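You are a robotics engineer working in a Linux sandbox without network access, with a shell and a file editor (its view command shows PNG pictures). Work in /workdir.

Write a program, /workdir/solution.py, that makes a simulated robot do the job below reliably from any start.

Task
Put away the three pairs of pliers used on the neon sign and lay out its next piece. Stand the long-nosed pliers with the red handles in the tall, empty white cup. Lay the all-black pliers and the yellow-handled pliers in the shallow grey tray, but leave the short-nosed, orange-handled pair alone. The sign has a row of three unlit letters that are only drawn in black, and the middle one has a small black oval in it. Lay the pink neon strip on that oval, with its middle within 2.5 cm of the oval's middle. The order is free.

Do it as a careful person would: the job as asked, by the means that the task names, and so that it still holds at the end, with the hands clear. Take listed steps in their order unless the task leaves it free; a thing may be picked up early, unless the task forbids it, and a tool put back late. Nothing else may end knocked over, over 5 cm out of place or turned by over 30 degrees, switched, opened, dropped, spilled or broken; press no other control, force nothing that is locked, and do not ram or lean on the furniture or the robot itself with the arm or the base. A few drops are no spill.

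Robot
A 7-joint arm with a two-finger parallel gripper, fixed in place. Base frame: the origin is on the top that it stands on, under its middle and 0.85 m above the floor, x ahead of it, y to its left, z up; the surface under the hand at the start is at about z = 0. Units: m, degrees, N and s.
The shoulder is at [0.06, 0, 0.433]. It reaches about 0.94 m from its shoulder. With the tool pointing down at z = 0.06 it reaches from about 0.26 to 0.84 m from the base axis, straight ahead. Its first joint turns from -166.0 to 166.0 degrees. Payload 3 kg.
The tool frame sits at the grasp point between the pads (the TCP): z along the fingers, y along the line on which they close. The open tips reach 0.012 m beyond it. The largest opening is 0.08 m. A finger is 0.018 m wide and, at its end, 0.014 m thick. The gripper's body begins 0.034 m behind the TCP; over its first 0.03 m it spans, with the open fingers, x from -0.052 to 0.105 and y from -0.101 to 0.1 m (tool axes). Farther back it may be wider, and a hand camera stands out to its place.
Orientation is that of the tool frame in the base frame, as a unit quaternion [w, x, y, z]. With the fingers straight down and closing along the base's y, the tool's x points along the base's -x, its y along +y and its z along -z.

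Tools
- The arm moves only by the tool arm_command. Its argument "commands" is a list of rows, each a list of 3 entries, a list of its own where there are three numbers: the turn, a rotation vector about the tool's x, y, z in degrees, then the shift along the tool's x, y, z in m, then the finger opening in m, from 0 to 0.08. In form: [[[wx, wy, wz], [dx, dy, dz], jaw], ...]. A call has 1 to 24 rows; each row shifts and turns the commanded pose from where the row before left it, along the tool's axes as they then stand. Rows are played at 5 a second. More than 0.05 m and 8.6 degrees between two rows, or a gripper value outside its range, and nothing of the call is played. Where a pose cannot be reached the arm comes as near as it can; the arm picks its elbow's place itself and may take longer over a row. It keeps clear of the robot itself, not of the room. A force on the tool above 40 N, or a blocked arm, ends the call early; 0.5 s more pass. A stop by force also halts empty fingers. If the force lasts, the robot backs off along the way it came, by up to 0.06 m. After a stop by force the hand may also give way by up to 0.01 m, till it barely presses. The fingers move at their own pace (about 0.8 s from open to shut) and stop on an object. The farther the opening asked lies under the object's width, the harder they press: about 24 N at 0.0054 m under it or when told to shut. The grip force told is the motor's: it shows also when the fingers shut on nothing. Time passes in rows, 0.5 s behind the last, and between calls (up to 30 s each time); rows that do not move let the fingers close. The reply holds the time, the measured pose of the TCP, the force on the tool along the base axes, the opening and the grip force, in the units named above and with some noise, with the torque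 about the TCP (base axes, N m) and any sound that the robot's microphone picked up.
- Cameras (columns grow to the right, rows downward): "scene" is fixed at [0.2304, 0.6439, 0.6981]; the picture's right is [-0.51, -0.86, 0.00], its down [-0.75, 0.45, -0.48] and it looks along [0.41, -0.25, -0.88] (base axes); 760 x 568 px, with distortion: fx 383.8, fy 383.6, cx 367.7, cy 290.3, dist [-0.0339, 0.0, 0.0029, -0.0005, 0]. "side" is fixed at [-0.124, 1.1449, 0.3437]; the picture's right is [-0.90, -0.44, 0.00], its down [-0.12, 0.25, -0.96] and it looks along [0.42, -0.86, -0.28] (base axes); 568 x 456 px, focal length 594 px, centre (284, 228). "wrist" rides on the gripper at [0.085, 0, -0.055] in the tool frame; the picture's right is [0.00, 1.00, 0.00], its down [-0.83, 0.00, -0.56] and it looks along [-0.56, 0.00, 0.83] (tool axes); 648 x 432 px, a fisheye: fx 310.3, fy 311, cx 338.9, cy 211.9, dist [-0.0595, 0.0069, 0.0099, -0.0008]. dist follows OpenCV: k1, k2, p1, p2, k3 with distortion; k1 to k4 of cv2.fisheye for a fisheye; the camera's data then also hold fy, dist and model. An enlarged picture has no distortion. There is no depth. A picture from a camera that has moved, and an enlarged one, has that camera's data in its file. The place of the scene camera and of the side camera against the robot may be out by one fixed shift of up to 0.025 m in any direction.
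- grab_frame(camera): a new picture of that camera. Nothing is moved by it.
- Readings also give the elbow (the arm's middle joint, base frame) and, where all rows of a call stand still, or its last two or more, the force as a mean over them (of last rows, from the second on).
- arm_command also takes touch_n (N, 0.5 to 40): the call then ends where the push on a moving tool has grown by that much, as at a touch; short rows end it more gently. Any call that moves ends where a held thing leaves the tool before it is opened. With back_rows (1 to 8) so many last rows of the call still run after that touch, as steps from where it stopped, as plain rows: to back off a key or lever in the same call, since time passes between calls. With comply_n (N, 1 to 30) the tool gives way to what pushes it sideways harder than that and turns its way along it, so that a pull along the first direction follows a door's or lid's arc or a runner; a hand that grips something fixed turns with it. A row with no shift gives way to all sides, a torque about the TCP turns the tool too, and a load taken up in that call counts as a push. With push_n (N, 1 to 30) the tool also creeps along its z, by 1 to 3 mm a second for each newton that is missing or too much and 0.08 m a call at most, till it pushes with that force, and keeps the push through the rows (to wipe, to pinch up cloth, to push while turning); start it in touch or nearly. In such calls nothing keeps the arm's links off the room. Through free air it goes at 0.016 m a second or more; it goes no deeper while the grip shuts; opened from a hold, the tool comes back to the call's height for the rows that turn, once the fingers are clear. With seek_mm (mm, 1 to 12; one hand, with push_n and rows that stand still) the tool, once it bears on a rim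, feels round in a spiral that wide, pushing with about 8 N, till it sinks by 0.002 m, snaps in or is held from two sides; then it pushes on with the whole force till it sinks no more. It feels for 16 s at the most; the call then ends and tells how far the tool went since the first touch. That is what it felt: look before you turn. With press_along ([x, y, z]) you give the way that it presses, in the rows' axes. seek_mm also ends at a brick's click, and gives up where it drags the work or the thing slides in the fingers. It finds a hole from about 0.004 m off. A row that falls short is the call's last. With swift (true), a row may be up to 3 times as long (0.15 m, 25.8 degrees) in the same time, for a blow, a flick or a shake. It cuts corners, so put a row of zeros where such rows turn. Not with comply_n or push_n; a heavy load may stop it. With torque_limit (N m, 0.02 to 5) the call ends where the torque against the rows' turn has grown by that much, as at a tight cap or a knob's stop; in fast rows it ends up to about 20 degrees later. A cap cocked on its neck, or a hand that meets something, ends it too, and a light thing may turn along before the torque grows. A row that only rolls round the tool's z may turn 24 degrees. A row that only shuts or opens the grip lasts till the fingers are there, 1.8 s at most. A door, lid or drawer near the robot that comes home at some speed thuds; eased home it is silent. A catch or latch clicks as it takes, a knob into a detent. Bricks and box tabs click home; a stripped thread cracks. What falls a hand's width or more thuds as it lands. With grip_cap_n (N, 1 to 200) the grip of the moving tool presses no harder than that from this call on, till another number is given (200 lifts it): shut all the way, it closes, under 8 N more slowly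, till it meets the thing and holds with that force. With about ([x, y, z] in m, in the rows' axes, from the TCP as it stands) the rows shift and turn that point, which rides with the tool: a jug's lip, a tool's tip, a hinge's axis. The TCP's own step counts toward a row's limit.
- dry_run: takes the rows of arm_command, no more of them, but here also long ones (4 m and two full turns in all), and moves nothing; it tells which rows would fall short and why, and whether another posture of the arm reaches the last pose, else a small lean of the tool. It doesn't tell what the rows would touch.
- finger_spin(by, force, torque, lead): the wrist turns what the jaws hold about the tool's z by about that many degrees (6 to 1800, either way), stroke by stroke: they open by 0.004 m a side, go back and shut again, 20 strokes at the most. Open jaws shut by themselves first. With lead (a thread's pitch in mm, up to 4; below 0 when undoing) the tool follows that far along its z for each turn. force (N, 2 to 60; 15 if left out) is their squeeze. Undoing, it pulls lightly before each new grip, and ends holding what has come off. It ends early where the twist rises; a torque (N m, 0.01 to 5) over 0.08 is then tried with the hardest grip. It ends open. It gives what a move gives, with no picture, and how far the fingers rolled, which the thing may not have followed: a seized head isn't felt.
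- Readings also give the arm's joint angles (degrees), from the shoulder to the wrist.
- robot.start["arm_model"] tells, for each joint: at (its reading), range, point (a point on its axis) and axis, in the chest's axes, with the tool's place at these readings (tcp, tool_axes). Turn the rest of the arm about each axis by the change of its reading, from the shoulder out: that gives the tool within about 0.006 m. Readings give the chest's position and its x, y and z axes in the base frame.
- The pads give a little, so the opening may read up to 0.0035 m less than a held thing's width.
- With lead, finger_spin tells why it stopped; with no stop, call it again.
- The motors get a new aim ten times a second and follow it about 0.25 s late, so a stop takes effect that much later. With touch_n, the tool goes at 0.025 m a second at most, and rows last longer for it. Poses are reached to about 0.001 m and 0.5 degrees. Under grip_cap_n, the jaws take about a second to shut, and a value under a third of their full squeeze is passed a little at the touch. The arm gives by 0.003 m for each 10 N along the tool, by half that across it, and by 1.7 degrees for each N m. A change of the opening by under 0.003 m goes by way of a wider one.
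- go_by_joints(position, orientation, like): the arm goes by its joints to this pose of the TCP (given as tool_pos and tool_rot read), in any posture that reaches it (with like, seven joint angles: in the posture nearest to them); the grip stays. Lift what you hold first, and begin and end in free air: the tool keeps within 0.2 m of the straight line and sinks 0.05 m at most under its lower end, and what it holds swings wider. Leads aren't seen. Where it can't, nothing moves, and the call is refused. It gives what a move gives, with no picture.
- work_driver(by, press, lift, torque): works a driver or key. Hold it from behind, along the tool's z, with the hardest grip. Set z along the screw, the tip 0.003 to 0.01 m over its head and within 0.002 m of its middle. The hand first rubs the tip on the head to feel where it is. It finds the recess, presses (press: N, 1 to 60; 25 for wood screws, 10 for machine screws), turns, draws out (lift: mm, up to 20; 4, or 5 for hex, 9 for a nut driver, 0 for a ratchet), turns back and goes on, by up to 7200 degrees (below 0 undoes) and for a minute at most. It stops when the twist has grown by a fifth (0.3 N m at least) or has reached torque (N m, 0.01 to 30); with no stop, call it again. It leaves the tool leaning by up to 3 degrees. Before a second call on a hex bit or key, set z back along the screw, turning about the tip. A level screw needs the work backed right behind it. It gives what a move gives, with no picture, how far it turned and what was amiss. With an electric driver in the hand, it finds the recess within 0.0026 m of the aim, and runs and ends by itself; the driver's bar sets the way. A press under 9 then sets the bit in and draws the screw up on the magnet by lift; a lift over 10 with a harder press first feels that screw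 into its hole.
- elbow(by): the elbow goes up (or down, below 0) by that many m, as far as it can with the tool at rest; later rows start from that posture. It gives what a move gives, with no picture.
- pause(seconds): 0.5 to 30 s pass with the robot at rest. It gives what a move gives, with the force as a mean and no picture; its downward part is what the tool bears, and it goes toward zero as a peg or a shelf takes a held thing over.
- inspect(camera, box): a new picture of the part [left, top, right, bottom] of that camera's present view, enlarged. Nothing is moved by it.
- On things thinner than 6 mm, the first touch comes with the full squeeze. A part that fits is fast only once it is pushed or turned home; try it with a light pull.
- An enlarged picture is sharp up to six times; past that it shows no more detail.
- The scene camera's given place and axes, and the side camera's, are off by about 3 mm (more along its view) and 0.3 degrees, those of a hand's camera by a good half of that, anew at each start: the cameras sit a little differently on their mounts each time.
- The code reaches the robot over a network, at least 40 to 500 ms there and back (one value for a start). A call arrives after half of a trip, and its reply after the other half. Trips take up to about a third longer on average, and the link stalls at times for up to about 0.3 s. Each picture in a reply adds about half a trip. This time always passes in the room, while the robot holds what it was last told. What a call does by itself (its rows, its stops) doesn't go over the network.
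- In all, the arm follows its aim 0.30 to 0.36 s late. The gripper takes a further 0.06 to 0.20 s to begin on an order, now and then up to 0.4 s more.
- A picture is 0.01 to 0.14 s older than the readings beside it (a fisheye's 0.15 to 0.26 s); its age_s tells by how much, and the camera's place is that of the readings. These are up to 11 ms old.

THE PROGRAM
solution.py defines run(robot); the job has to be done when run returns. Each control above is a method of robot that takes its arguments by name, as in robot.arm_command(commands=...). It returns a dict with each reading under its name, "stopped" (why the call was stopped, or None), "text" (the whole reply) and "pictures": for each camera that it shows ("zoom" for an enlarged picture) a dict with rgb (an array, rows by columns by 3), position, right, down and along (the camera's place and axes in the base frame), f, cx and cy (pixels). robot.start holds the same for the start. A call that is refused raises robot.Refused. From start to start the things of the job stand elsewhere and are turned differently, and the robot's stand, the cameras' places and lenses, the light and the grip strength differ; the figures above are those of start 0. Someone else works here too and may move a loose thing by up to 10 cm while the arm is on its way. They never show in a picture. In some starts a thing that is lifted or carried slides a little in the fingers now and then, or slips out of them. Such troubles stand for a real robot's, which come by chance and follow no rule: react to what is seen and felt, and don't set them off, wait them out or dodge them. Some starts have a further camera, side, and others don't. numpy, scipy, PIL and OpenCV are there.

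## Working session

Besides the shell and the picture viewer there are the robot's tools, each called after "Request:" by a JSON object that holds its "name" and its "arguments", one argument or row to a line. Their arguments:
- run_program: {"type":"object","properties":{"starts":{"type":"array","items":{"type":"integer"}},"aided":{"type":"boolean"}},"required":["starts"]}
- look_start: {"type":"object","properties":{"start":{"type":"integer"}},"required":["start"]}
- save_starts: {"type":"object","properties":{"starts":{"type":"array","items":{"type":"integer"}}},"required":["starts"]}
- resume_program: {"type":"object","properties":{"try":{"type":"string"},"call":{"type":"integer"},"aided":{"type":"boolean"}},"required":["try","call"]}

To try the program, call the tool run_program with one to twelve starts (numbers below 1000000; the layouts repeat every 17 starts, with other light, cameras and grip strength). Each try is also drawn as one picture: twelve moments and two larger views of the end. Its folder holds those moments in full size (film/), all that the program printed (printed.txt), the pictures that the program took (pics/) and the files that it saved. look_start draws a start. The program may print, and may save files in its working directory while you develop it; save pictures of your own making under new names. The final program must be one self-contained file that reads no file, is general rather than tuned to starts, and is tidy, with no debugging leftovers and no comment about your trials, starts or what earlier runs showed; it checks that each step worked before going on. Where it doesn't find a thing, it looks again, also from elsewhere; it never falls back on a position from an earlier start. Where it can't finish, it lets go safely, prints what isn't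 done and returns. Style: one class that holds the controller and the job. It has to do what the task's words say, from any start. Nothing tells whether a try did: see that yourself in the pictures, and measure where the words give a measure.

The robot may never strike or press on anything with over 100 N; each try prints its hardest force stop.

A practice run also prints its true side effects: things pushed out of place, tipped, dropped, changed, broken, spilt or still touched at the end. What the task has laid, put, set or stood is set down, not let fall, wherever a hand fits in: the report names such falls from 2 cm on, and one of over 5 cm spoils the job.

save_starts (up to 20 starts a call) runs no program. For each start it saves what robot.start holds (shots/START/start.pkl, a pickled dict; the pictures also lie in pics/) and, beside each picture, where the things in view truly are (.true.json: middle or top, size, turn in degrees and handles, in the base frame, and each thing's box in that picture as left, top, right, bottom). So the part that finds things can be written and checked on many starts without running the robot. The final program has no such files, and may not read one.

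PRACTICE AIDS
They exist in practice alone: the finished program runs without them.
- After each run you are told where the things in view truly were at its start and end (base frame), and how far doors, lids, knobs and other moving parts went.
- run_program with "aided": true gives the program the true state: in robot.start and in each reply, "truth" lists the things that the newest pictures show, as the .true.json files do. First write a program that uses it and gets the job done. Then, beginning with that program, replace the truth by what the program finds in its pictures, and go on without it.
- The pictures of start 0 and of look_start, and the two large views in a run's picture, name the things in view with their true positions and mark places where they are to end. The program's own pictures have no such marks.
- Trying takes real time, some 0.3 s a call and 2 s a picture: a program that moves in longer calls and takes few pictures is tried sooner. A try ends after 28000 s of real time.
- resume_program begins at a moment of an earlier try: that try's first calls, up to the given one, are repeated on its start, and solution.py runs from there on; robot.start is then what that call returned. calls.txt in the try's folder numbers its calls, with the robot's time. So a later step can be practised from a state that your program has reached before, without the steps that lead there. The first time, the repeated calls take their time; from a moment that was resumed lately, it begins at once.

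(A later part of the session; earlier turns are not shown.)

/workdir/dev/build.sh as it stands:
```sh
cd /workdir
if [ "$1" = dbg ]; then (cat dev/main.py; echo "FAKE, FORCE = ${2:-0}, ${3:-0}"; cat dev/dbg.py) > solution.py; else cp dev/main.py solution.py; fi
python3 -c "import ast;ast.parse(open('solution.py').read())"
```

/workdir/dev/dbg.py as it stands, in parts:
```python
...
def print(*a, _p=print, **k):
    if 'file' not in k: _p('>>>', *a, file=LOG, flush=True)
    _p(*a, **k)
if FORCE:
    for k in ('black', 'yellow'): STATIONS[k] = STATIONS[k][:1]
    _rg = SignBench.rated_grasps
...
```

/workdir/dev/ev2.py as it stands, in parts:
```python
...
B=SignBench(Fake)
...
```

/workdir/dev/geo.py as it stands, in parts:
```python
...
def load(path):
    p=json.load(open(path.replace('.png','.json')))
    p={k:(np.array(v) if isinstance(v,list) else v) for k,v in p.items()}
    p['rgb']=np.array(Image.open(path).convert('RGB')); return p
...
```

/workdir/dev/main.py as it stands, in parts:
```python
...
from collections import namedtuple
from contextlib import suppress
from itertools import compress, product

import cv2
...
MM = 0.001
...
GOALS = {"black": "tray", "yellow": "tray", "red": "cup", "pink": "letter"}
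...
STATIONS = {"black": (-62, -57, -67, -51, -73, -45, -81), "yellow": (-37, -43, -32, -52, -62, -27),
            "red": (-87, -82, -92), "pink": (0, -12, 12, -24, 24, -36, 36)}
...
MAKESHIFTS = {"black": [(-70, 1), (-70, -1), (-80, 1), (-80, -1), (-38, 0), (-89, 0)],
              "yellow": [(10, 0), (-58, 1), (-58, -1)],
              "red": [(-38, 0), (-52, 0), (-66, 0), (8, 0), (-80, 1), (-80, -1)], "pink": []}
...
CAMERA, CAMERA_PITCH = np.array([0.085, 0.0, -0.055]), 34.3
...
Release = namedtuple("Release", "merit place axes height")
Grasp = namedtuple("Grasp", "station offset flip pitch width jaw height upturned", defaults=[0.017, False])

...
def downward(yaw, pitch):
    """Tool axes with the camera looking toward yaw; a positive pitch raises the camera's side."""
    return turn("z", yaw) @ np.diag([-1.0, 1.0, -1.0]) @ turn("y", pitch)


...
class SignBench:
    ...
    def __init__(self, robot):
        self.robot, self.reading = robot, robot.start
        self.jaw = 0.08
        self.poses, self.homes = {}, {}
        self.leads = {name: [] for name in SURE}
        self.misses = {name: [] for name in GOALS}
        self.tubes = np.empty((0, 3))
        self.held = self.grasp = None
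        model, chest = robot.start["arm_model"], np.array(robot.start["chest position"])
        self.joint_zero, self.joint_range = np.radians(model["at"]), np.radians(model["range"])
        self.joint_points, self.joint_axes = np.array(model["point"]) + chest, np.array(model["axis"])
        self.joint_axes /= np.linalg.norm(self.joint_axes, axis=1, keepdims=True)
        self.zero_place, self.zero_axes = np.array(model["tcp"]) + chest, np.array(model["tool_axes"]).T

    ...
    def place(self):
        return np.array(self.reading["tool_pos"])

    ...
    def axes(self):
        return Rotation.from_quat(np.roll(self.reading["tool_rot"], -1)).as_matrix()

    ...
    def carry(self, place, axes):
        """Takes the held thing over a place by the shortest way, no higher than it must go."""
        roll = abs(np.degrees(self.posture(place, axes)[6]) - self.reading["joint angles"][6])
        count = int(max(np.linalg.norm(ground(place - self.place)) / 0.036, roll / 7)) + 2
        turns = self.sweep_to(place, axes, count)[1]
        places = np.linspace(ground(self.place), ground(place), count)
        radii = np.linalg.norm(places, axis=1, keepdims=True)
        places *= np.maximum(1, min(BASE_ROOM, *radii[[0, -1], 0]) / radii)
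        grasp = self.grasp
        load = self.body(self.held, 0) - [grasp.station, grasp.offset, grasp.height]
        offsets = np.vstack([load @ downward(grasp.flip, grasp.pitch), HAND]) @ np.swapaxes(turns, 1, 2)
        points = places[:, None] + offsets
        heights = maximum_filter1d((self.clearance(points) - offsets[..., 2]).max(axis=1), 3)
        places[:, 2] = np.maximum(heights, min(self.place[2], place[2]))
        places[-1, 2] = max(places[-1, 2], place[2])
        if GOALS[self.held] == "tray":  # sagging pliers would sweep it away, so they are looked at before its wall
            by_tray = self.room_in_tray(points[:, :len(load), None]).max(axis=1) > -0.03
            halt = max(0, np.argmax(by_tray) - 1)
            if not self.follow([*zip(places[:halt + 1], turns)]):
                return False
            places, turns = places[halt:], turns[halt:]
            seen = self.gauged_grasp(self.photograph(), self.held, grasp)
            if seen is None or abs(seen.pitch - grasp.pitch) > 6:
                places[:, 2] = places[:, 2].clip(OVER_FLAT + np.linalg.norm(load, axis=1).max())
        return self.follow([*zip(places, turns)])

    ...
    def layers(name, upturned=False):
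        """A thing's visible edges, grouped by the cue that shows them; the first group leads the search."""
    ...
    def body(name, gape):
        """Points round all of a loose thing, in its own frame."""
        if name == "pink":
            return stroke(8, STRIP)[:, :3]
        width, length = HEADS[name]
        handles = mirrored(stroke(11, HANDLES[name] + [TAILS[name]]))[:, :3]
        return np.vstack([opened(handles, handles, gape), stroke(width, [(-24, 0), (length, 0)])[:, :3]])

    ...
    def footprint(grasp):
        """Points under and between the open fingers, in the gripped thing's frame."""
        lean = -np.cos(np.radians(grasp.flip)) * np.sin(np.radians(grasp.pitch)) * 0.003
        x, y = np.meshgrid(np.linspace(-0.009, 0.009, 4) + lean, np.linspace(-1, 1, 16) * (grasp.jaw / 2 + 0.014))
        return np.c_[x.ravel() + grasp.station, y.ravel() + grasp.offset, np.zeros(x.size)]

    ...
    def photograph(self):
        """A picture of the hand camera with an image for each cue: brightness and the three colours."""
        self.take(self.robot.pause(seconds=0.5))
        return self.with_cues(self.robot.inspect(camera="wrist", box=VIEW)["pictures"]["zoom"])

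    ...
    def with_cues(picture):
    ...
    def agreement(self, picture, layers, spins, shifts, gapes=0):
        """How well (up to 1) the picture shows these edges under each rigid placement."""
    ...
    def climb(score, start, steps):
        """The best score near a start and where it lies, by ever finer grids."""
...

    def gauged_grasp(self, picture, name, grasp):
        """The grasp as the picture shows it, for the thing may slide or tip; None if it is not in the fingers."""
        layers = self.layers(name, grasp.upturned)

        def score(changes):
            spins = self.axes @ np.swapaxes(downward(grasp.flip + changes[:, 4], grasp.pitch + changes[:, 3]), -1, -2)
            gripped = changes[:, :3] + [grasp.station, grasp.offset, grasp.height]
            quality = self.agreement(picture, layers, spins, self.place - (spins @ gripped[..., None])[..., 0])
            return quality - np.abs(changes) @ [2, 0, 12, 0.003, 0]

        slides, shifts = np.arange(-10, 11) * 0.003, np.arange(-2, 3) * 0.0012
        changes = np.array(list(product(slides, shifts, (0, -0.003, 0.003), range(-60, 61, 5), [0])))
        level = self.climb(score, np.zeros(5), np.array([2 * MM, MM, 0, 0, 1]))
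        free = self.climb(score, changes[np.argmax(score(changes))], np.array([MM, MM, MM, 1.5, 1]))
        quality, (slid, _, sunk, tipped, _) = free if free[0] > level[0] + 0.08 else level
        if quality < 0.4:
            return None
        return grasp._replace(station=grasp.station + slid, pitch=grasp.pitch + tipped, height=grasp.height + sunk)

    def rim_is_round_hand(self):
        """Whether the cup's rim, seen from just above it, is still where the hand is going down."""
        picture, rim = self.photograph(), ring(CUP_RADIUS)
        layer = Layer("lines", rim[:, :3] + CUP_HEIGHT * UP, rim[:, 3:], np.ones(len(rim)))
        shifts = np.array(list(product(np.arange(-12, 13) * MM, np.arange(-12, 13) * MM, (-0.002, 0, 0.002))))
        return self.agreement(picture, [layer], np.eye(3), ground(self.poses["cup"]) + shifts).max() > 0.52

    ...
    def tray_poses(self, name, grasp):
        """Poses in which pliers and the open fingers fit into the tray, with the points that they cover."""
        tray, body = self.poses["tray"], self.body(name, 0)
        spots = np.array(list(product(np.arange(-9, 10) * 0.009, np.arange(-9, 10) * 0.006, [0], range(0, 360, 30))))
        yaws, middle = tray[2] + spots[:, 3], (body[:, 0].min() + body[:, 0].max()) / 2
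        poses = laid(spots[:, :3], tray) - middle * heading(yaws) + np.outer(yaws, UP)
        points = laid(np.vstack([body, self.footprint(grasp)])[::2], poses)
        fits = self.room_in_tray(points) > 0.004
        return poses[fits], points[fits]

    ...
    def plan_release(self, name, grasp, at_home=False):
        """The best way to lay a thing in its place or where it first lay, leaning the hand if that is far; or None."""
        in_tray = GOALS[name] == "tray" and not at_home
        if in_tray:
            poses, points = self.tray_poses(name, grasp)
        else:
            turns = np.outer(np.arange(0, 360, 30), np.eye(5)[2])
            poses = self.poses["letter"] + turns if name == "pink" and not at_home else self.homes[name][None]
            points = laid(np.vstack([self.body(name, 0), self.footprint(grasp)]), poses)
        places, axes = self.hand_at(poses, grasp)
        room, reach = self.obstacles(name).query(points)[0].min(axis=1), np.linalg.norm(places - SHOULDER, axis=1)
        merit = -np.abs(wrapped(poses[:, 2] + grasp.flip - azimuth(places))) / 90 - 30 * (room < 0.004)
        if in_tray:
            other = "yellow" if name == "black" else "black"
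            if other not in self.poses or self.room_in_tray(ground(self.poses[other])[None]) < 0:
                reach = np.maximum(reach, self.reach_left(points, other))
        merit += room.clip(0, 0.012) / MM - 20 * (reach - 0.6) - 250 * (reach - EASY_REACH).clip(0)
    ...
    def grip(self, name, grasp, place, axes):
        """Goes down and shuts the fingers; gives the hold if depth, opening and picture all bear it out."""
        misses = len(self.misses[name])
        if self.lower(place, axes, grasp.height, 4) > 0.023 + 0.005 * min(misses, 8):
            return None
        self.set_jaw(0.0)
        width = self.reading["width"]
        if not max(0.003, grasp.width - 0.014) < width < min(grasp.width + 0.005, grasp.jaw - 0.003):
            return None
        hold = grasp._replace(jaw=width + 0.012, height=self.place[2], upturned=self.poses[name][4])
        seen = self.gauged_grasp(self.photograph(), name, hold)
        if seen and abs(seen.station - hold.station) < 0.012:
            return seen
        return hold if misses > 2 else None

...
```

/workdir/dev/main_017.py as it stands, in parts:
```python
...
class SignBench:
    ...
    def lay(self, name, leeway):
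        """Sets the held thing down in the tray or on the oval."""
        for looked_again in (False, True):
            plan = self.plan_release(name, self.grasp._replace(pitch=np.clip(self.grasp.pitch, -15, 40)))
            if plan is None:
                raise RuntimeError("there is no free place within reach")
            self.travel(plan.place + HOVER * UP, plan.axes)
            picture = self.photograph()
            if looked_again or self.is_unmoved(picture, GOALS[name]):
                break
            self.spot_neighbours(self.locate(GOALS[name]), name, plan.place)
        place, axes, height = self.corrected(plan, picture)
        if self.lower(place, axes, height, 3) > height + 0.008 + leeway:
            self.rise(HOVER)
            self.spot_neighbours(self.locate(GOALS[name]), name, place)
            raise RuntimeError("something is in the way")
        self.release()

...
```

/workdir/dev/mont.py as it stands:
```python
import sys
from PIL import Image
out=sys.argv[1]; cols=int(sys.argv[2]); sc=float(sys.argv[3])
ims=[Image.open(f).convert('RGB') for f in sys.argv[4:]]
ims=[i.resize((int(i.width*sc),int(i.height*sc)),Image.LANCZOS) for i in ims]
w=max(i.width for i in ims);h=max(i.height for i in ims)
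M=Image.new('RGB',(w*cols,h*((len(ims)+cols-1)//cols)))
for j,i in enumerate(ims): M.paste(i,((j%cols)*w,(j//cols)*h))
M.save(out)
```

Request:
{"name": "run_program", "arguments": {
  "starts": [134],
  "aided": true
}}

```text
start 134: the program ran to its end; ended at 482 s after 237 calls; force stops 0; side effects: none; picture: runs/030_start134/film.png
truly, at the start (base frame, m): long nose pliers middle [0.45, 0.006, 0.009], turned -104.0 degrees; white pen cup top [0.067, 0.562, 0.004], turned 20.0 degrees; black side pliers middle [0.528, -0.007, 0.009], turned 87.0 degrees; tray for cut strokes top [0.412, 0.65, 0.003], turned 90.0 degrees; yellow and black pliers middle [0.578, -0.079, 0.009], turned 113.0 degrees; pink neon piece middle [0.397, 0.328, 0.01], turned 90.0 degrees; upper letter outline top [0.485, 0.193, 0.004], turned 90.0 degrees; moving handle of the long nose pliers middle [0.471, 0.022, 0.009], turned to 0.0 degrees (shut 0.0, open 32.0); moving handle of the black side pliers middle [0.51, -0.006, 0.009], turned to 0.0 degrees (shut 0.0, open 32.0); soldering iron middle [0.398, -0.223, 0.107], turned -54.0 degrees; glue bottle middle [0.65, 0.0, 0.044], turned 110.0 degrees; moving handle of the yellow and black pliers middle [0.563, -0.092, 0.009], turned to -0.0 degrees (shut 0.0, open 32.0); longer bendable neon piece middle [0.666, 0.132, 0.01], turned 84.0 degrees; segment middle [0.667, 0.145, 0.01], turned to 0.0 degrees (shut -60.0, open 60.0); neon sign middle [0.622, 0.176, 0.008], turned 90.0 degrees; segment middle [0.668, 0.155, 0.01], turned to 0.0 degrees (shut -60.0, open 60.0)
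truly, at the end (base frame, m): long nose pliers middle [0.45, 0.006, 0.009], turned -104.0 degrees; white pen cup top [0.067, 0.562, 0.004], turned 20.0 degrees; black side pliers middle [0.518, 0.266, 0.009], turned 85.0 degrees; tray for cut strokes top [0.412, 0.65, 0.003], turned 90.0 degrees; yellow and black pliers middle [0.579, -0.079, 0.009], turned 113.0 degrees; pink neon piece middle [0.397, 0.328, 0.01], turned 90.0 degrees; upper letter outline top [0.485, 0.193, 0.004], turned 90.0 degrees; moving handle of the black side pliers middle [0.499, 0.268, 0.009], turned to -0.0 degrees (shut 0.0, open 32.0); neon sign middle [0.622, 0.176, 0.008], turned 90.0 degrees; segment middle [0.669, 0.165, 0.01], turned to 0.0 degrees (shut -60.0, open 60.0); segment middle [0.668, 0.155, 0.01], turned to 0.0 degrees (shut -60.0, open 60.0); segment middle [0.667, 0.145, 0.01], turned to 0.0 degrees (shut -60.0, open 60.0); longer bendable neon piece middle [0.666, 0.132, 0.01], turned 84.0 degrees; moving handle of the long nose pliers middle [0.471, 0.022, 0.009], turned to 0.0 degrees (shut 0.0, open 32.0); glue bottle middle [0.65, 0.0, 0.044], turned 110.0 degrees; length of soft neon flex middle [0.186, 0.24, 0.005]
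truly, parts that move: moving handle of the long nose pliers turns from 0 (shut) to 32 (open) degrees: 0 at the start, 0 to 0 on the way, 0 at the end; moving handle of the black side pliers turns from 0 (shut) to 32 (open) degrees: 0 at the start, 0 to 11.4 on the way, -0 at the end; moving handle of the yellow and black pliers turns from 0 (shut) to 32 (open) degrees: -0 at the start, -0 to -0 on the way, -0 at the end; segment turns from -60 (shut) to 60 (open) degrees: 0 at the start, 0 to 0 on the way, 0 at the end; segment turns from -60 (shut) to 60 (open) degrees: 0 at the start, 0 to 0 on the way, 0 at the end; segment turns from -60 (shut) to 60 (open) degrees: 0 at the start, 0 to 0 on the way, 0 at the end; segment turns from -60 (shut) to 60 (open) degrees: -0 at the start, -0 to -0 on the way, -0 at the end; segment turns from -60 (shut) to 60 (open) degrees: -0 at the start, -0 to -0 on the way, -0 at the end
black (-62, 0) grasp [-0.064  0.     0.     0.   ] (0, [0.137, 0.148], [0.513, 0.249, 0.142], 89.0) gauge [-0.064  0.     0.     0.   ] 0.0428 30.3
  down [0.5058 0.2469 0.0181] (0, [0.005, 0.015], [0.513, 0.249, 0.01], 89.0)
black (-70, 1) the fingers did not get round it
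black (-70, -1) grasp [ -0.069  -0.024   0.    -10.306] (0, [0.138, 0.148], [0.524, 0.259, 0.143], 96.0) gauge [ -0.057  -0.024   0.    -11.126] 0.0097 29.9
  down [0.5361 0.2456 0.0184] (0, [0.005, 0.015], [0.524, 0.259, 0.01], 96.0)
black (-80, 1) the fingers did not get round it
black (-80, -1) the fingers did not get round it
black (-38, 0) grasp [-0.036  0.     0.     0.   ] (0, [0.137, 0.148], [0.519, 0.268, 0.142], 88.0) gauge [-0.041  0.     0.     0.   ] 0.0336 30.6
  down [0.5129 0.2908 0.0175] (0, [0.004, 0.015], [0.519, 0.268, 0.009], 88.0)
black (-89, 0) grasp [-0.08  0.    0.    0.  ] (7, [0.123, 0.155], [0.518, 0.268, 0.139], 85.0) gauge [-0.079  0.     0.    -5.   ] 0.0485 28.6
  down [0.5093 0.2374 0.0187] (0, [0.005, 0.016], [0.518, 0.266, 0.01], 85.0)
```

```bash
cd /workdir; awk '{printf $1":"$2" "substr($4,1,1)"; "}' runs/030_start134/calls.txt | fold -w 200 | sed -n 4,14p; grep inspect runs/030_start134/calls.txt | awk '{printf $1" "}'; echo; cd dev; python3 mont.py a.png 4 0.5 $(ls /workdir/runs/030_start134/pics/*zoom.png | sed -n '14,29p')
```

```text
8 a; 56:127.7 a; 57:130.9 a; 58:134.1 a; 59:135.1 a; 60:137.0 a; 61:138.1 p; 62:138.2 i; 63:140.5 a; 64:142.4 a; 65:144.8 a; 66:145.9 p; 67:146.0 i; 68:146.8 g; 69:152.4 a; 70:155.3 a; 71:158.7 a; 72:
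159.6 a; 73:159.7 g; 74:161.5 a; 75:162.9 a; 76:164.0 a; 77:165.8 a; 78:167.3 a; 79:169.7 g; 80:170.8 p; 81:171.2 i; 82:175.3 g; 83:180.9 a; 84:182.2 a; 85:183.3 p; 86:183.4 i; 87:186.5 a; 88:190.2 a;
 89:193.6 a; 90:197.1 a; 91:198.0 a; 92:199.8 a; 93:200.9 p; 94:201.0 i; 95:203.2 a; 96:204.5 a; 97:205.7 a; 98:207.8 a; 99:209.4 a; 100:211.8 g; 101:212.9 p; 102:213.0 i; 103:218.7 g; 104:224.2 a; 10
5:225.8 a; 106:226.9 p; 107:227.0 i; 108:230.3 a; 109:234.3 a; 110:237.4 a; 111:240.9 a; 112:241.8 a; 113:243.5 a; 114:244.7 p; 115:244.8 i; 116:247.1 a; 117:249.0 a; 118:251.3 a; 119:252.5 p; 120:252
.6 i; 121:253.4 g; 122:259.0 a; 123:261.9 a; 124:264.1 a; 125:265.0 a; 126:265.1 g; 127:266.9 a; 128:268.1 a; 129:269.2 a; 130:271.1 a; 131:272.7 a; 132:275.5 g; 133:276.6 p; 134:276.7 i; 135:281.5 g;
 136:287.0 a; 137:288.6 a; 138:289.7 p; 139:289.8 i; 140:293.0 a; 141:296.9 a; 142:300.1 a; 143:303.6 a; 144:304.5 a; 145:306.0 a; 146:307.1 p; 147:307.2 i; 148:309.5 a; 149:310.9 a; 150:312.0 a; 151:
313.9 a; 152:315.5 a; 153:318.0 g; 154:318.9 a; 155:320.0 p; 156:320.1 i; 157:324.9 g; 158:330.4 a; 159:332.0 a; 160:333.1 p; 161:333.2 i; 162:336.5 a; 163:340.4 a; 164:343.6 a; 165:347.5 a; 166:348.4
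 a; 167:350.1 a; 168:351.3 p; 169:351.4 i; 170:353.7 a; 171:355.0 a; 172:356.1 a; 173:357.9 a; 174:359.5 a; 175:362.2 g; 176:363.1 a; 177:364.2 p; 178:364.3 i; 179:368.5 g; 180:374.1 a; 181:375.4 a; 1
82:376.7 p; 183:376.8 i; 184:380.1 a; 185:383.8 a; 186:387.0 a; 187:390.3 a; 188:391.2 a; 189:393.1 a; 190:394.3 p; 191:394.5 i; 192:396.6 a; 193:398.5 a; 194:400.8 a; 195:401.9 p; 196:402.1 i; 197:40
2.9 g; 198:408.3 a; 199:411.4 a; 200:415.0 a; 201:415.9 a; 202:416.0 g; 203:417.8 a; 204:419.2 a; 205:420.3 a; 206:422.1 a; 207:423.6 a; 208:425.9 g; 209:426.9 p; 210:427.1 i; 211:431.3 g; 212:436.9 a
; 213:438.2 a; 214:439.3 p; 215:439.4 i; 216:442.5 a; 217:446.4 a; 218:449.8 a; 219:453.2 a; 220:454.1 a; 221:455.8 a; 222:456.9 p; 223:457.1 i; 224:459.1 a; 225:461.0 a; 226:463.3 a; 227:464.4 p; 228
4 7 10 13 18 23 31 35 49 54 62 67 81 86 94 102 107 115 120 134 139 147 156 161 169 178 183 191 196 210 215 223 228 
```

View /workdir/dev/a.png

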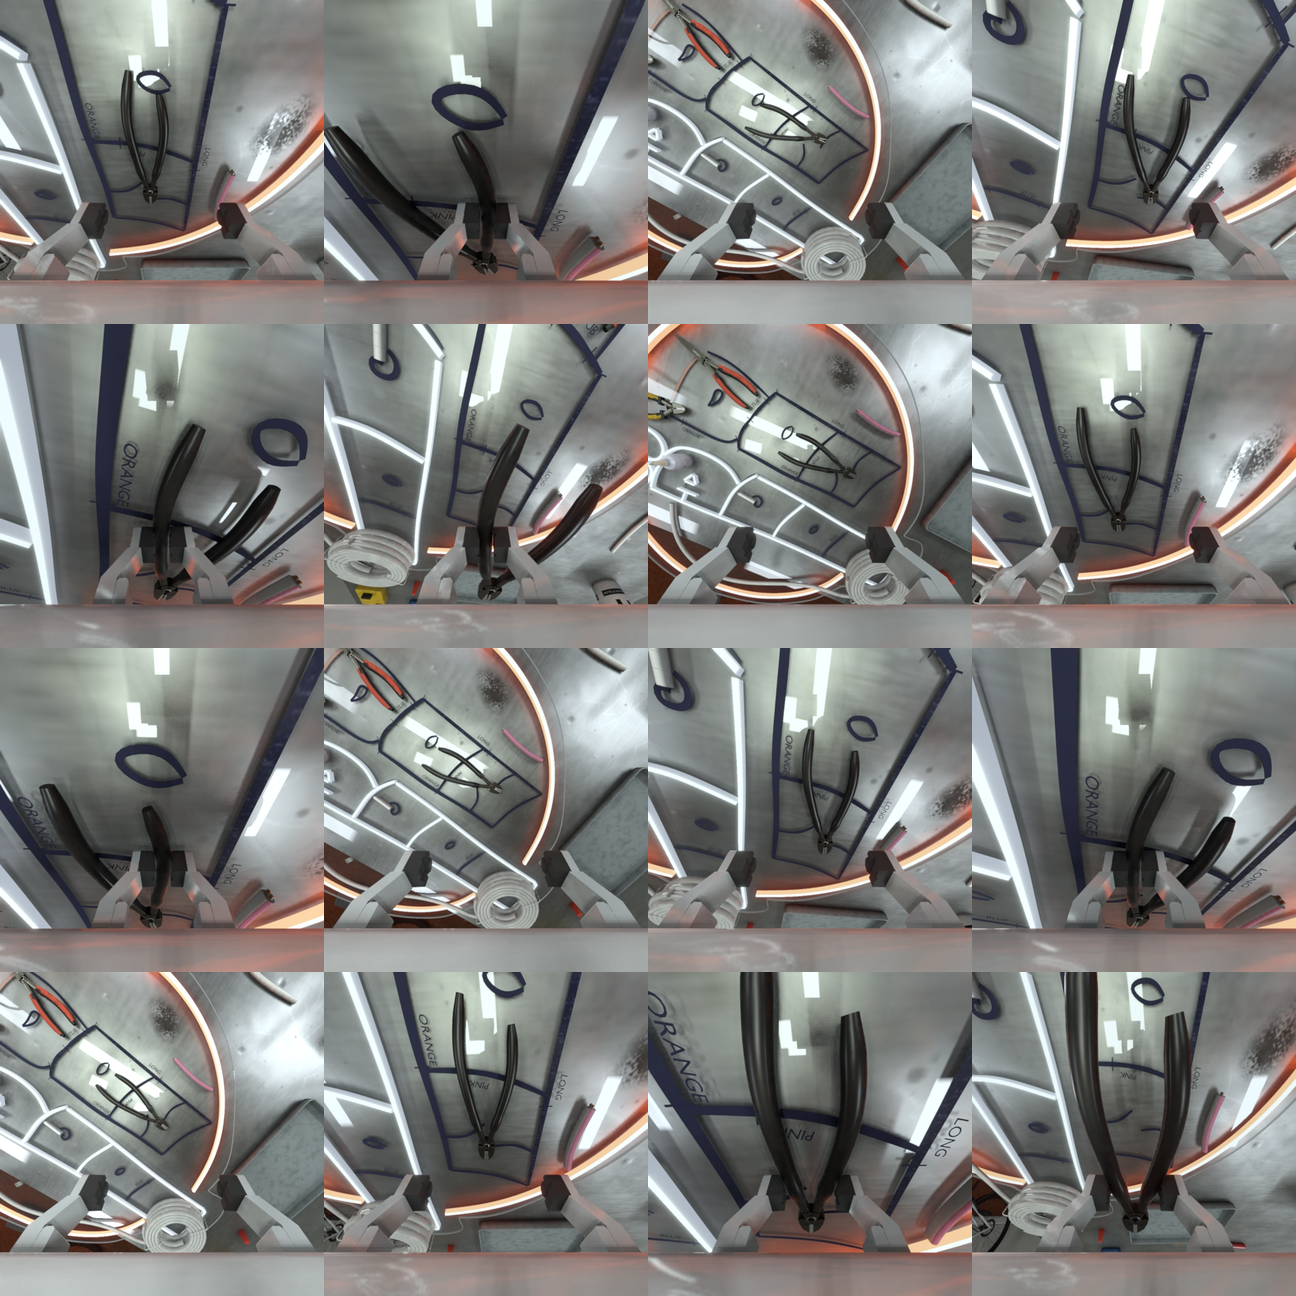

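```bash
cd /workdir; python3 - <<'E'
s=open('dev/main.py').read()
def rep(a,b):
    global s
    assert s.count(a)==1,(s.count(a),a)
    s=s.replace(a,b)
rep('''"station offset flip pitch width jaw height upturned", defaults=[0.017, False])''',
    '''"station offset flip pitch width jaw height upturned gape", defaults=[0.017, False, 0])''')
i=s.index('    def gauged_grasp(');j=s.index('    def rim_is_round_hand')
s=s[:i]+'''    def hold_scores(self, picture, name, grasp, changes):
        """How well the picture bears out a grasp under rows of changes: station, offset, height, pitch, flip, gape."""
        holds = changes + [grasp.station, grasp.offset, grasp.height, grasp.pitch, grasp.flip, grasp.gape]
        spins = self.axes @ np.swapaxes(downward(holds[:, 4], holds[:, 3]), -1, -2)
        shifts = self.place - (spins @ holds[:, :3, None])[..., 0]
        quality = self.agreement(picture, self.layers(name, grasp.upturned), spins, shifts, holds[:, 5])
        return quality - np.abs(changes) @ [2, 0, 12, 0.003, 0, 0]

    def settled_grasp(self, picture, name, grasp):
        """A grasp of one handle as the picture shows it, for the fingers turn such pliers and spread them."""
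        score = partial(self.hold_scores, picture, name, grasp)
        changes = np.array(list(product([0], np.arange(-8, 9) * 0.0015, [0], [0], range(-21, 22, 3), range(0, 25, 4))))
        change = self.climb(score, changes[np.argmax(score(changes))], np.array([0, MM, 0, 0, 1, 1.5]))[1]
        return grasp._replace(offset=grasp.offset + change[1], flip=grasp.flip + change[4], gape=change[5])

    def gauged_grasp(self, picture, name, grasp):
        """The grasp as the picture shows it, for the thing may slide or tip; None if it is not in the fingers."""
        score = partial(self.hold_scores, picture, name, grasp)
        slides, shifts = np.arange(-10, 11) * 0.003, np.arange(-2, 3) * 0.0012
        changes = np.array(list(product(slides, shifts, (0, -0.003, 0.003), range(-60, 61, 5), [0], [0])))
        level = self.climb(score, np.zeros(6), np.array([2 * MM, MM, 0, 0, 1, 0]))
        free = self.climb(score, changes[np.argmax(score(changes))], np.array([MM, MM, MM, 1.5, 1, 0]))
        quality, (slid, _, sunk, tipped, _, _) = free if free[0] > level[0] + 0.08 else level
        if quality < 0.4:
            return None
        return grasp._replace(station=grasp.station + slid, pitch=grasp.pitch + tipped, height=grasp.height + sunk)

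'''+s[j:]
rep('from contextlib import suppress\n','from contextlib import suppress\nfrom functools import partial\n')
rep('''        load = self.body(self.held, 0) - [''','''        load = self.body(self.held, grasp.gape) - [''')
rep('''self.poses["tray"], self.body(name, 0)''','''self.poses["tray"], self.body(name, grasp.gape)''')
rep('''np.vstack([self.body(name, 0), self.footprint(grasp)])''','''np.vstack([self.body(name, grasp.gape), self.footprint(grasp)])''')
rep('''        seen = self.gauged_grasp(self.photograph(), name, hold)
''','''        picture = self.photograph()
        if abs(hold.offset) > 0.005:
            hold = self.settled_grasp(picture, name, hold)
        seen = self.gauged_grasp(picture, name, hold)
''')
open('dev/main.py','w').write(s)
E
cd dev; cat > t11.py <<'E'
from ev2 import *
fs=sorted(glob.glob('/workdir/runs/030_start134/pics/*zoom.png'),key=lambda f:int(os.path.basename(f).split('_')[0]))
calls=[4,7,10,13,18,23,31,35,49,54,62,67,81,86,94,102,107,115,120,134,139,147,156,161,169,178,183,191,196,210,215,223,228]
def setup(n):
    p=B.with_cues(load(fs[calls.index(n)]))
    cam=np.array([p['right'],p['down'],p['along']]).T
    c,s_=np.cos(np.radians(CAMERA_PITCH)),np.sin(np.radians(CAMERA_PITCH))
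    axes=cam@np.array([[0,1,0],[-c,0,-s_],[-s_,0,c]])
    B.reading={'tool_pos':p['position']-axes@CAMERA,'tool_rot':np.roll(Rotation.from_matrix(axes).as_quat(),1)}
    return p
for n,st,off,then in ((94,-70,.0172,None),(115,-70,-.024,120),(147,-80,.024,None),(169,-80,-.024,None)):
    p=setup(n);g=Grasp(st*MM,off,0,0,.01,.02,0.0173);t=time.time()
    h=B.settled_grasp(p,'black',g);t1=time.time();r=B.gauged_grasp(p,'black',h)
    print(n,np.round(h,3),B.hold_scores(p,'black',h,np.zeros((1,6))).round(2),r and np.round(r,3),round(t1-t,1),round(time.time()-t1,1))
    if then: print('  held',np.round(B.gauged_grasp(setup(then),'black',r),3))
for n,st in ((31,-62),(35,-62),(62,-62),(67,-62),(191,-38),(196,-38),(223,-89),(228,-89)):
    print(n,st,np.round(B.gauged_grasp(setup(n),'black',Grasp(st*MM,0,0,0,.04,.05,0.0173)),3))
E
python3 t11.py
```

```text
94 [-7.0000e-02  2.0000e-02 -1.6714e+01  0.0000e+00  1.0000e-02  2.0000e-02
  1.7000e-02  0.0000e+00  7.2430e+00] [0.61] [-6.2000e-02  2.0000e-02 -1.6714e+01  0.0000e+00  1.0000e-02  2.0000e-02
  1.7000e-02  0.0000e+00  7.2430e+00] 0.1 0.8
115 [-7.0000e-02 -2.2000e-02  1.6682e+01  0.0000e+00  1.0000e-02  2.0000e-02
  1.7000e-02  0.0000e+00  3.3570e+00] [0.57] [-6.9000e-02 -2.2000e-02  1.6682e+01  0.0000e+00  1.0000e-02  2.0000e-02
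  1.7000e-02  0.0000e+00  3.3570e+00] 0.1 0.6
  held [-7.0000e-02 -2.2000e-02  1.6682e+01 -3.8300e-01  1.0000e-02  2.0000e-02
  1.4000e-02  0.0000e+00  3.3570e+00]
147 [-0.08   0.022 -9.146  0.     0.01   0.02   0.017  0.     4.101] [0.64] [-0.075  0.022 -9.146  0.     0.01   0.02   0.017  0.     4.101] 0.1 0.6
169 [-0.08  -0.021  8.853  0.     0.01   0.02   0.017  0.     3.44 ] [0.56] [-0.079 -0.021  8.853  0.     0.01   0.02   0.017  0.     3.44 ] 0.1 0.6
31 -62 [-0.056  0.     0.     0.     0.04   0.05   0.017  0.     0.   ]
35 -62 [-0.058  0.     0.     0.     0.04   0.05   0.017  0.     0.   ]
62 -62 [-0.062  0.     0.     0.     0.04   0.05   0.017  0.     0.   ]
67 -62 [-0.064  0.     0.     0.     0.04   0.05   0.017  0.     0.   ]
191 -38 [-0.031  0.     0.     2.98   0.04   0.05   0.018  0.     0.   ]
196 -38 [-0.04   0.     0.     0.     0.04   0.05   0.017  0.     0.   ]
223 -89 [-0.087  0.     0.    -1.481  0.04   0.05   0.018  0.     0.   ]
228 -89 [-0.083  0.     0.    -5.307  0.04   0.05   0.017  0.     0.   ]
```

```bash
cd /workdir; python3 - <<'E'
s=open('dev/dbg.py').read()
s=s.replace('''if FORCE:
    for k in''','''if FORCE == 3:
    STATIONS['black'], MAKESHIFTS['black'], GOALS = (-28,), [], {k: GOALS[k] for k in ('black', 'yellow')}
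    STATIONS['yellow'] = (-37,)
elif FORCE:
    for k in''')
open('dev/dbg.py','w').write(s)
E
sh dev/build.sh dbg 0 1
```

```text
(no output)
```

Request:
{"name": "run_program", "arguments": {
  "starts": [134,149],
  "aided": true
}}

```text
start 134: the program ran to its end; ended at 405 s after 203 calls; force stops 0; side effects: none; picture: runs/031_start134/film.png
truly, at the start (base frame, m): long nose pliers middle [0.45, 0.006, 0.009], turned -104.0 degrees; white pen cup top [0.067, 0.562, 0.004], turned 20.0 degrees; black side pliers middle [0.528, -0.007, 0.009], turned 87.0 degrees; tray for cut strokes top [0.412, 0.65, 0.003], turned 90.0 degrees; yellow and black pliers middle [0.578, -0.079, 0.009], turned 113.0 degrees; pink neon piece middle [0.397, 0.328, 0.01], turned 90.0 degrees; upper letter outline top [0.485, 0.193, 0.004], turned 90.0 degrees; moving handle of the long nose pliers middle [0.471, 0.022, 0.009], turned to 0.0 degrees (shut 0.0, open 32.0); moving handle of the black side pliers middle [0.51, -0.006, 0.009], turned to 0.0 degrees (shut 0.0, open 32.0); soldering iron middle [0.398, -0.223, 0.107], turned -54.0 degrees; glue bottle middle [0.65, 0.0, 0.044], turned 110.0 degrees; moving handle of the yellow and black pliers middle [0.563, -0.092, 0.009], turned to -0.0 degrees (shut 0.0, open 32.0); longer bendable neon piece middle [0.666, 0.132, 0.01], turned 84.0 degrees; segment middle [0.667, 0.145, 0.01], turned to 0.0 degrees (shut -60.0, open 60.0); neon sign middle [0.622, 0.176, 0.008], turned 90.0 degrees; segment middle [0.668, 0.155, 0.01], turned to 0.0 degrees (shut -60.0, open 60.0)
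truly, at the end (base frame, m): long nose pliers middle [0.06, 0.553, 0.082], turned -8.0 degrees; white pen cup top [0.068, 0.562, 0.004], turned 20.0 degrees; black side pliers middle [0.395, 0.634, 0.009], turned 35.0 degrees; tray for cut strokes top [0.412, 0.65, 0.003], turned 90.0 degrees; yellow and black pliers middle [0.49, 0.627, 0.009], turned 63.0 degrees; pink neon piece middle [0.493, 0.168, 0.01], turned 34.0 degrees; upper letter outline top [0.485, 0.193, 0.004], turned 90.0 degrees; moving handle of the long nose pliers middle [0.053, 0.571, 0.1], turned to 1.3 degrees (shut 0.0, open 32.0); marker pen middle [0.23, 0.8, 0.009], turned 170.0 degrees
truly, parts that move: moving handle of the long nose pliers turns from 0 (shut) to 32 (open) degrees: 0 at the start, 0 to 1.3 on the way, 1.3 at the end; moving handle of the black side pliers turns from 0 (shut) to 32 (open) degrees: 0 at the start, 0 to 6.7 on the way, 5.3 at the end; moving handle of the yellow and black pliers turns from 0 (shut) to 32 (open) degrees: -0 at the start, -0 to 0.9 on the way, 0.8 at the end; segment turns from -60 (shut) to 60 (open) degrees: 0 at the start, 0 to 0 on the way, 0 at the end; segment turns from -60 (shut) to 60 (open) degrees: 0 at the start, 0 to 0 on the way, 0 at the end; segment turns from -60 (shut) to 60 (open) degrees: 0 at the start, 0 to 0 on the way, 0 at the end; segment turns from -60 (shut) to 60 (open) degrees: -0 at the start, -0 to -0 on the way, -0 at the end; segment turns from -60 (shut) to 60 (open) degrees: -0 at the start, -0 to -0 on the way, -0 at the end
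All done.

start 149: the program ran to its end; ended at 381 s after 196 calls; force stops 0; side effects: none; picture: runs/031_start149/film.png
truly, at the start (base frame, m): long nose pliers middle [0.45, 0.056, 0.009], turned -104.0 degrees; white pen cup top [0.182, 0.693, 0.004], turned 161.0 degrees; black side pliers middle [0.528, 0.043, 0.009], turned 87.0 degrees; tray for cut strokes top [0.413, 0.7, 0.003], turned 90.0 degrees; yellow and black pliers middle [0.578, -0.029, 0.009], turned 113.0 degrees; pink neon piece middle [0.397, 0.378, 0.01], turned 90.0 degrees; upper letter outline top [0.485, 0.242, 0.004], turned 90.0 degrees; moving handle of the long nose pliers middle [0.471, 0.072, 0.009], turned to 0.0 degrees (shut 0.0, open 32.0); moving handle of the black side pliers middle [0.51, 0.044, 0.009], turned to 0.0 degrees (shut 0.0, open 32.0); neon sign middle [0.622, 0.226, 0.008], turned 90.0 degrees; length of soft neon flex middle [0.186, 0.289, 0.005]; segment middle [0.669, 0.214, 0.01], turned to 0.0 degrees (shut -60.0, open 60.0); segment middle [0.668, 0.204, 0.01], turned to 0.0 degrees (shut -60.0, open 60.0); segment middle [0.667, 0.194, 0.01], turned to 0.0 degrees (shut -60.0, open 60.0); longer bendable neon piece middle [0.666, 0.182, 0.01], turned 84.0 degrees; glue bottle middle [0.65, 0.05, 0.044], turned 110.0 degrees
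truly, at the end (base frame, m): long nose pliers middle [0.176, 0.688, 0.082], turned -27.0 degrees; white pen cup top [0.185, 0.692, 0.004], turned 161.0 degrees; black side pliers middle [0.437, 0.641, 0.009], turned 0.0 degrees; tray for cut strokes top [0.412, 0.7, 0.003], turned 90.0 degrees; yellow and black pliers middle [0.361, 0.743, 0.009], turned 152.0 degrees; pink neon piece middle [0.49, 0.22, 0.01], turned 35.0 degrees; upper letter outline top [0.485, 0.242, 0.004], turned 90.0 degrees; moving handle of the long nose pliers middle [0.174, 0.707, 0.1], turned to 0.7 degrees (shut 0.0, open 32.0); marker pen middle [0.23, 0.85, 0.009], turned 170.0 degrees; moving handle of the yellow and black pliers middle [0.357, 0.723, 0.009], turned to 0.1 degrees (shut 0.0, open 32.0); small spray bottle trigger middle [0.21, 1.069, 0.18], turned to -0.0 degrees (shut 0.0, open 20.0); moving handle of the black side pliers middle [0.437, 0.66, 0.009], turned to 0.1 degrees (shut 0.0, open 32.0); sponge middle [0.21, 0.98, 0.016]
truly, parts that move: moving handle of the long nose pliers turns from 0 (shut) to 32 (open) degrees: 0 at the start, 0 to 0.7 on the way, 0.7 at the end; moving handle of the black side pliers turns from 0 (shut) to 32 (open) degrees: 0 at the start, 0 to 3.8 on the way, 0.1 at the end; segment turns from -60 (shut) to 60 (open) degrees: 0 at the start, 0 to 0 on the way, 0 at the end; segment turns from -60 (shut) to 60 (open) degrees: 0 at the start, 0 to 0 on the way, 0 at the end; segment turns from -60 (shut) to 60 (open) degrees: 0 at the start, 0 to 0 on the way, 0 at the end; moving handle of the yellow and black pliers turns from 0 (shut) to 32 (open) degrees: -0 at the start, -0 to 1.5 on the way, 0.1 at the end; segment turns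 from -60 (shut) to 60 (open) degrees: -0 at the start, -0 to -0 on the way, 0 at the end; segment turns from -60 (shut) to 60 (open) degrees: -0 at the start, -0 to -0 on the way, 0 at the end
red pliers into the cup: the fingers did not get round it
All done.
```

```bash
cd /workdir; grep -h "GRASP\|GAUGE\|CARRY\|>>>" runs/031_start134/log.txt | cut -c1-150 | head -24; sh dev/build.sh dbg 0 3
```

```text
   GRASP black [-0.07, 0.0172, 0.0, 0.0, 0.0137, 0.0237, 0.017, 0.0, 0.0]
   GRASP black [-0.07, 0.0172, 0.0, 0.0, 0.0137, 0.0237, 0.017, 0.0, 0.0]
   GAUGE black grip [0.65, 0.7] slid -0.0 tip 0.0 sunk 0.0
   CARRY [63, 63, 63, 63, 63, 63, 63, 63, 63, 63, 63, 63, 63, 63, 63]
   GAUGE black held [0.38, 0.47] slid -20.0 tip -10.0 sunk -4.0
   CARRY [146, 146, 146, 146, 146, 146, 146]
   GAUGE black held [0.49, 0.49] slid 1.0 tip 0.0 sunk 0.0
   GRASP yellow [-0.058, 0.0196, 0.0, 0.0, 0.0115, 0.0215, 0.017, 0.0, 0.0]
   GRASP yellow [-0.058, 0.0196, 0.0, 0.0, 0.0115, 0.0215, 0.017, 0.0, 0.0]
   GAUGE yellow grip [0.5, 0.5] slid -2.0 tip 0.0 sunk 0.0
   CARRY [63, 63, 63, 63, 63, 63, 63, 63, 63, 63, 63, 63, 63, 63, 63, 63, 63]
   GAUGE yellow held [0.57, 0.57] slid 2.0 tip 0.0 sunk 0.0
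   CARRY [63, 63, 63, 63, 63, 63]
   GAUGE yellow held [0.61, 0.61] slid 0.0 tip 0.0 sunk 0.0
   GRASP red [-0.08, -0.017, 0.0, 25.0, 0.0115, 0.0215, 0.017, 0.0, 0.0]
   GRASP red [-0.08, -0.0174, 0.0, 25.0, 0.0115, 0.0196, 0.017, 0.0, 0.0]
   GAUGE red grip [0.72, 0.72] slid -0.0 tip 0.0 sunk 0.0
   GRASP red [-0.087, 0.0, 180.0, 25.0, 0.0455, 0.0563, 0.017, 0.0, 0.0]
   GRASP red [-0.087, 0.0, 180.0, 25.0, 0.0455, 0.0574, 0.017, 0.0, 0.0]
   GAUGE red grip [0.94, 0.94] slid 0.0 tip 0.0 sunk 0.0
   CARRY [112, 114, 116, 121, 126, 133, 142, 152, 163, 175, 188, 200, 212, 223, 233, 265, 326, 327, 327]
   GAUGE red held [0.92, 0.92] slid 2.0 tip 0.0 sunk 0.0
   GRASP pink [0.0, -0.0018, 0.0, 0.0, 0.0085, 0.0185, 0.017, 0.0, 0.0]
   GRASP pink [0.0, -0.0018, 0.0, 0.0, 0.0085, 0.0185, 0.017, 0.0, 0.0]
```

Request:
{"name": "run_program", "arguments": {
  "starts": [134,146],
  "aided": true
}}

```text
start 134: the program ran to its end; ended at 204 s after 98 calls; force stops 0; side effects: none; picture: runs/032_start134/film.png
truly, at the start (base frame, m): long nose pliers middle [0.45, 0.006, 0.009], turned -104.0 degrees; white pen cup top [0.067, 0.562, 0.004], turned 20.0 degrees; black side pliers middle [0.528, -0.007, 0.009], turned 87.0 degrees; tray for cut strokes top [0.412, 0.65, 0.003], turned 90.0 degrees; yellow and black pliers middle [0.578, -0.079, 0.009], turned 113.0 degrees; pink neon piece middle [0.397, 0.328, 0.01], turned 90.0 degrees; upper letter outline top [0.485, 0.193, 0.004], turned 90.0 degrees; moving handle of the long nose pliers middle [0.471, 0.022, 0.009], turned to 0.0 degrees (shut 0.0, open 32.0); moving handle of the black side pliers middle [0.51, -0.006, 0.009], turned to 0.0 degrees (shut 0.0, open 32.0); soldering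 iron middle [0.398, -0.223, 0.107], turned -54.0 degrees; glue bottle middle [0.65, 0.0, 0.044], turned 110.0 degrees; moving handle of the yellow and black pliers middle [0.563, -0.092, 0.009], turned to -0.0 degrees (shut 0.0, open 32.0); longer bendable neon piece middle [0.666, 0.132, 0.01], turned 84.0 degrees; segment middle [0.667, 0.145, 0.01], turned to 0.0 degrees (shut -60.0, open 60.0); neon sign middle [0.622, 0.176, 0.008], turned 90.0 degrees; segment middle [0.668, 0.155, 0.01], turned to 0.0 degrees (shut -60.0, open 60.0)
truly, at the end (base frame, m): long nose pliers middle [0.45, 0.006, 0.009], turned -104.0 degrees; white pen cup top [0.067, 0.562, 0.004], turned 20.0 degrees; black side pliers middle [0.435, 0.628, 0.009], turned 29.0 degrees; tray for cut strokes top [0.412, 0.65, 0.003], turned 90.0 degrees; yellow and black pliers middle [0.369, 0.682, 0.009], turned 32.0 degrees; pink neon piece middle [0.397, 0.328, 0.01], turned 90.0 degrees; upper letter outline top [0.485, 0.193, 0.004], turned 90.0 degrees; marker pen middle [0.23, 0.8, 0.009], turned 170.0 degrees
truly, parts that move: moving handle of the long nose pliers turns from 0 (shut) to 32 (open) degrees: 0 at the start, 0 to 0 on the way, 0 at the end; moving handle of the black side pliers turns from 0 (shut) to 32 (open) degrees: 0 at the start, 0 to 0 on the way, 0 at the end; moving handle of the yellow and black pliers turns from 0 (shut) to 32 (open) degrees: -0 at the start, -0 to -0 on the way, -0 at the end; segment turns from -60 (shut) to 60 (open) degrees: 0 at the start, 0 to 0 on the way, 0 at the end; segment turns from -60 (shut) to 60 (open) degrees: 0 at the start, 0 to 0 on the way, 0 at the end; segment turns from -60 (shut) to 60 (open) degrees: 0 at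 the start, 0 to 0 on the way, 0 at the end; temperature dial turns from 0 (shut) to 270 (open) degrees: 180 at the start, 180 to 180 on the way, 180 at the end; segment turns from -60 (shut) to 60 (open) degrees: 0 at the start, 0 to 0 on the way, -0 at the end
All done.

start 146: the program ran to its end; ended at 284 s after 118 calls; force stops 0; side effects: none; picture: runs/032_start146/film.png
truly, at the start (base frame, m): long nose pliers middle [0.45, 0.056, 0.009], turned -104.0 degrees; white pen cup top [0.094, 0.47, 0.004], turned -32.0 degrees; black side pliers middle [0.528, 0.043, 0.009], turned 87.0 degrees; tray for cut strokes top [0.413, 0.7, 0.003], turned 90.0 degrees; yellow and black pliers middle [0.578, -0.029, 0.009], turned 113.0 degrees; pink neon piece middle [0.397, 0.378, 0.01], turned 90.0 degrees; upper letter outline top [0.485, 0.242, 0.004], turned 90.0 degrees; length of soft neon flex middle [0.186, 0.289, 0.005]
truly, at the end (base frame, m): long nose pliers middle [0.45, 0.056, 0.009], turned -104.0 degrees; white pen cup top [0.094, 0.47, 0.004], turned -32.0 degrees; black side pliers middle [0.385, 0.724, 0.009], turned -151.0 degrees; tray for cut strokes top [0.412, 0.7, 0.003], turned 90.0 degrees; yellow and black pliers middle [0.444, 0.667, 0.009], turned -177.0 degrees; pink neon piece middle [0.397, 0.378, 0.01], turned 90.0 degrees; upper letter outline top [0.485, 0.242, 0.004], turned 90.0 degrees; length of soft neon flex middle [0.186, 0.289, 0.005]
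truly, parts that move: moving handle of the black side pliers turns from 0 (shut) to 32 (open) degrees: 0 at the start, 0 to 0 on the way, 0 at the end; moving handle of the long nose pliers turns from 0 (shut) to 32 (open) degrees: 0 at the start, 0 to 0 on the way, 0 at the end; moving handle of the yellow and black pliers turns from 0 (shut) to 32 (open) degrees: -0 at the start, -0 to -0 on the way, -0 at the end; segment turns from -60 (shut) to 60 (open) degrees: 0 at the start, 0 to 0 on the way, 0 at the end; temperature dial turns from 0 (shut) to 270 (open) degrees: 180 at the start, 180 to 180 on the way, 180 at the end; segment turns from -60 (shut) to 60 (open) degrees: 0 at the start, 0 to 0 on the way, 0 at the end; segment turns from -60 (shut) to 60 (open) degrees: 0 at the start, 0 to 0 on the way, 0 at the end; segment turns from -60 (shut) to 60 (open) degrees: 0 at the start, 0 to 0 on the way, 0 at the end
black pliers into the tray: it slipped out of the fingers
All done.
```

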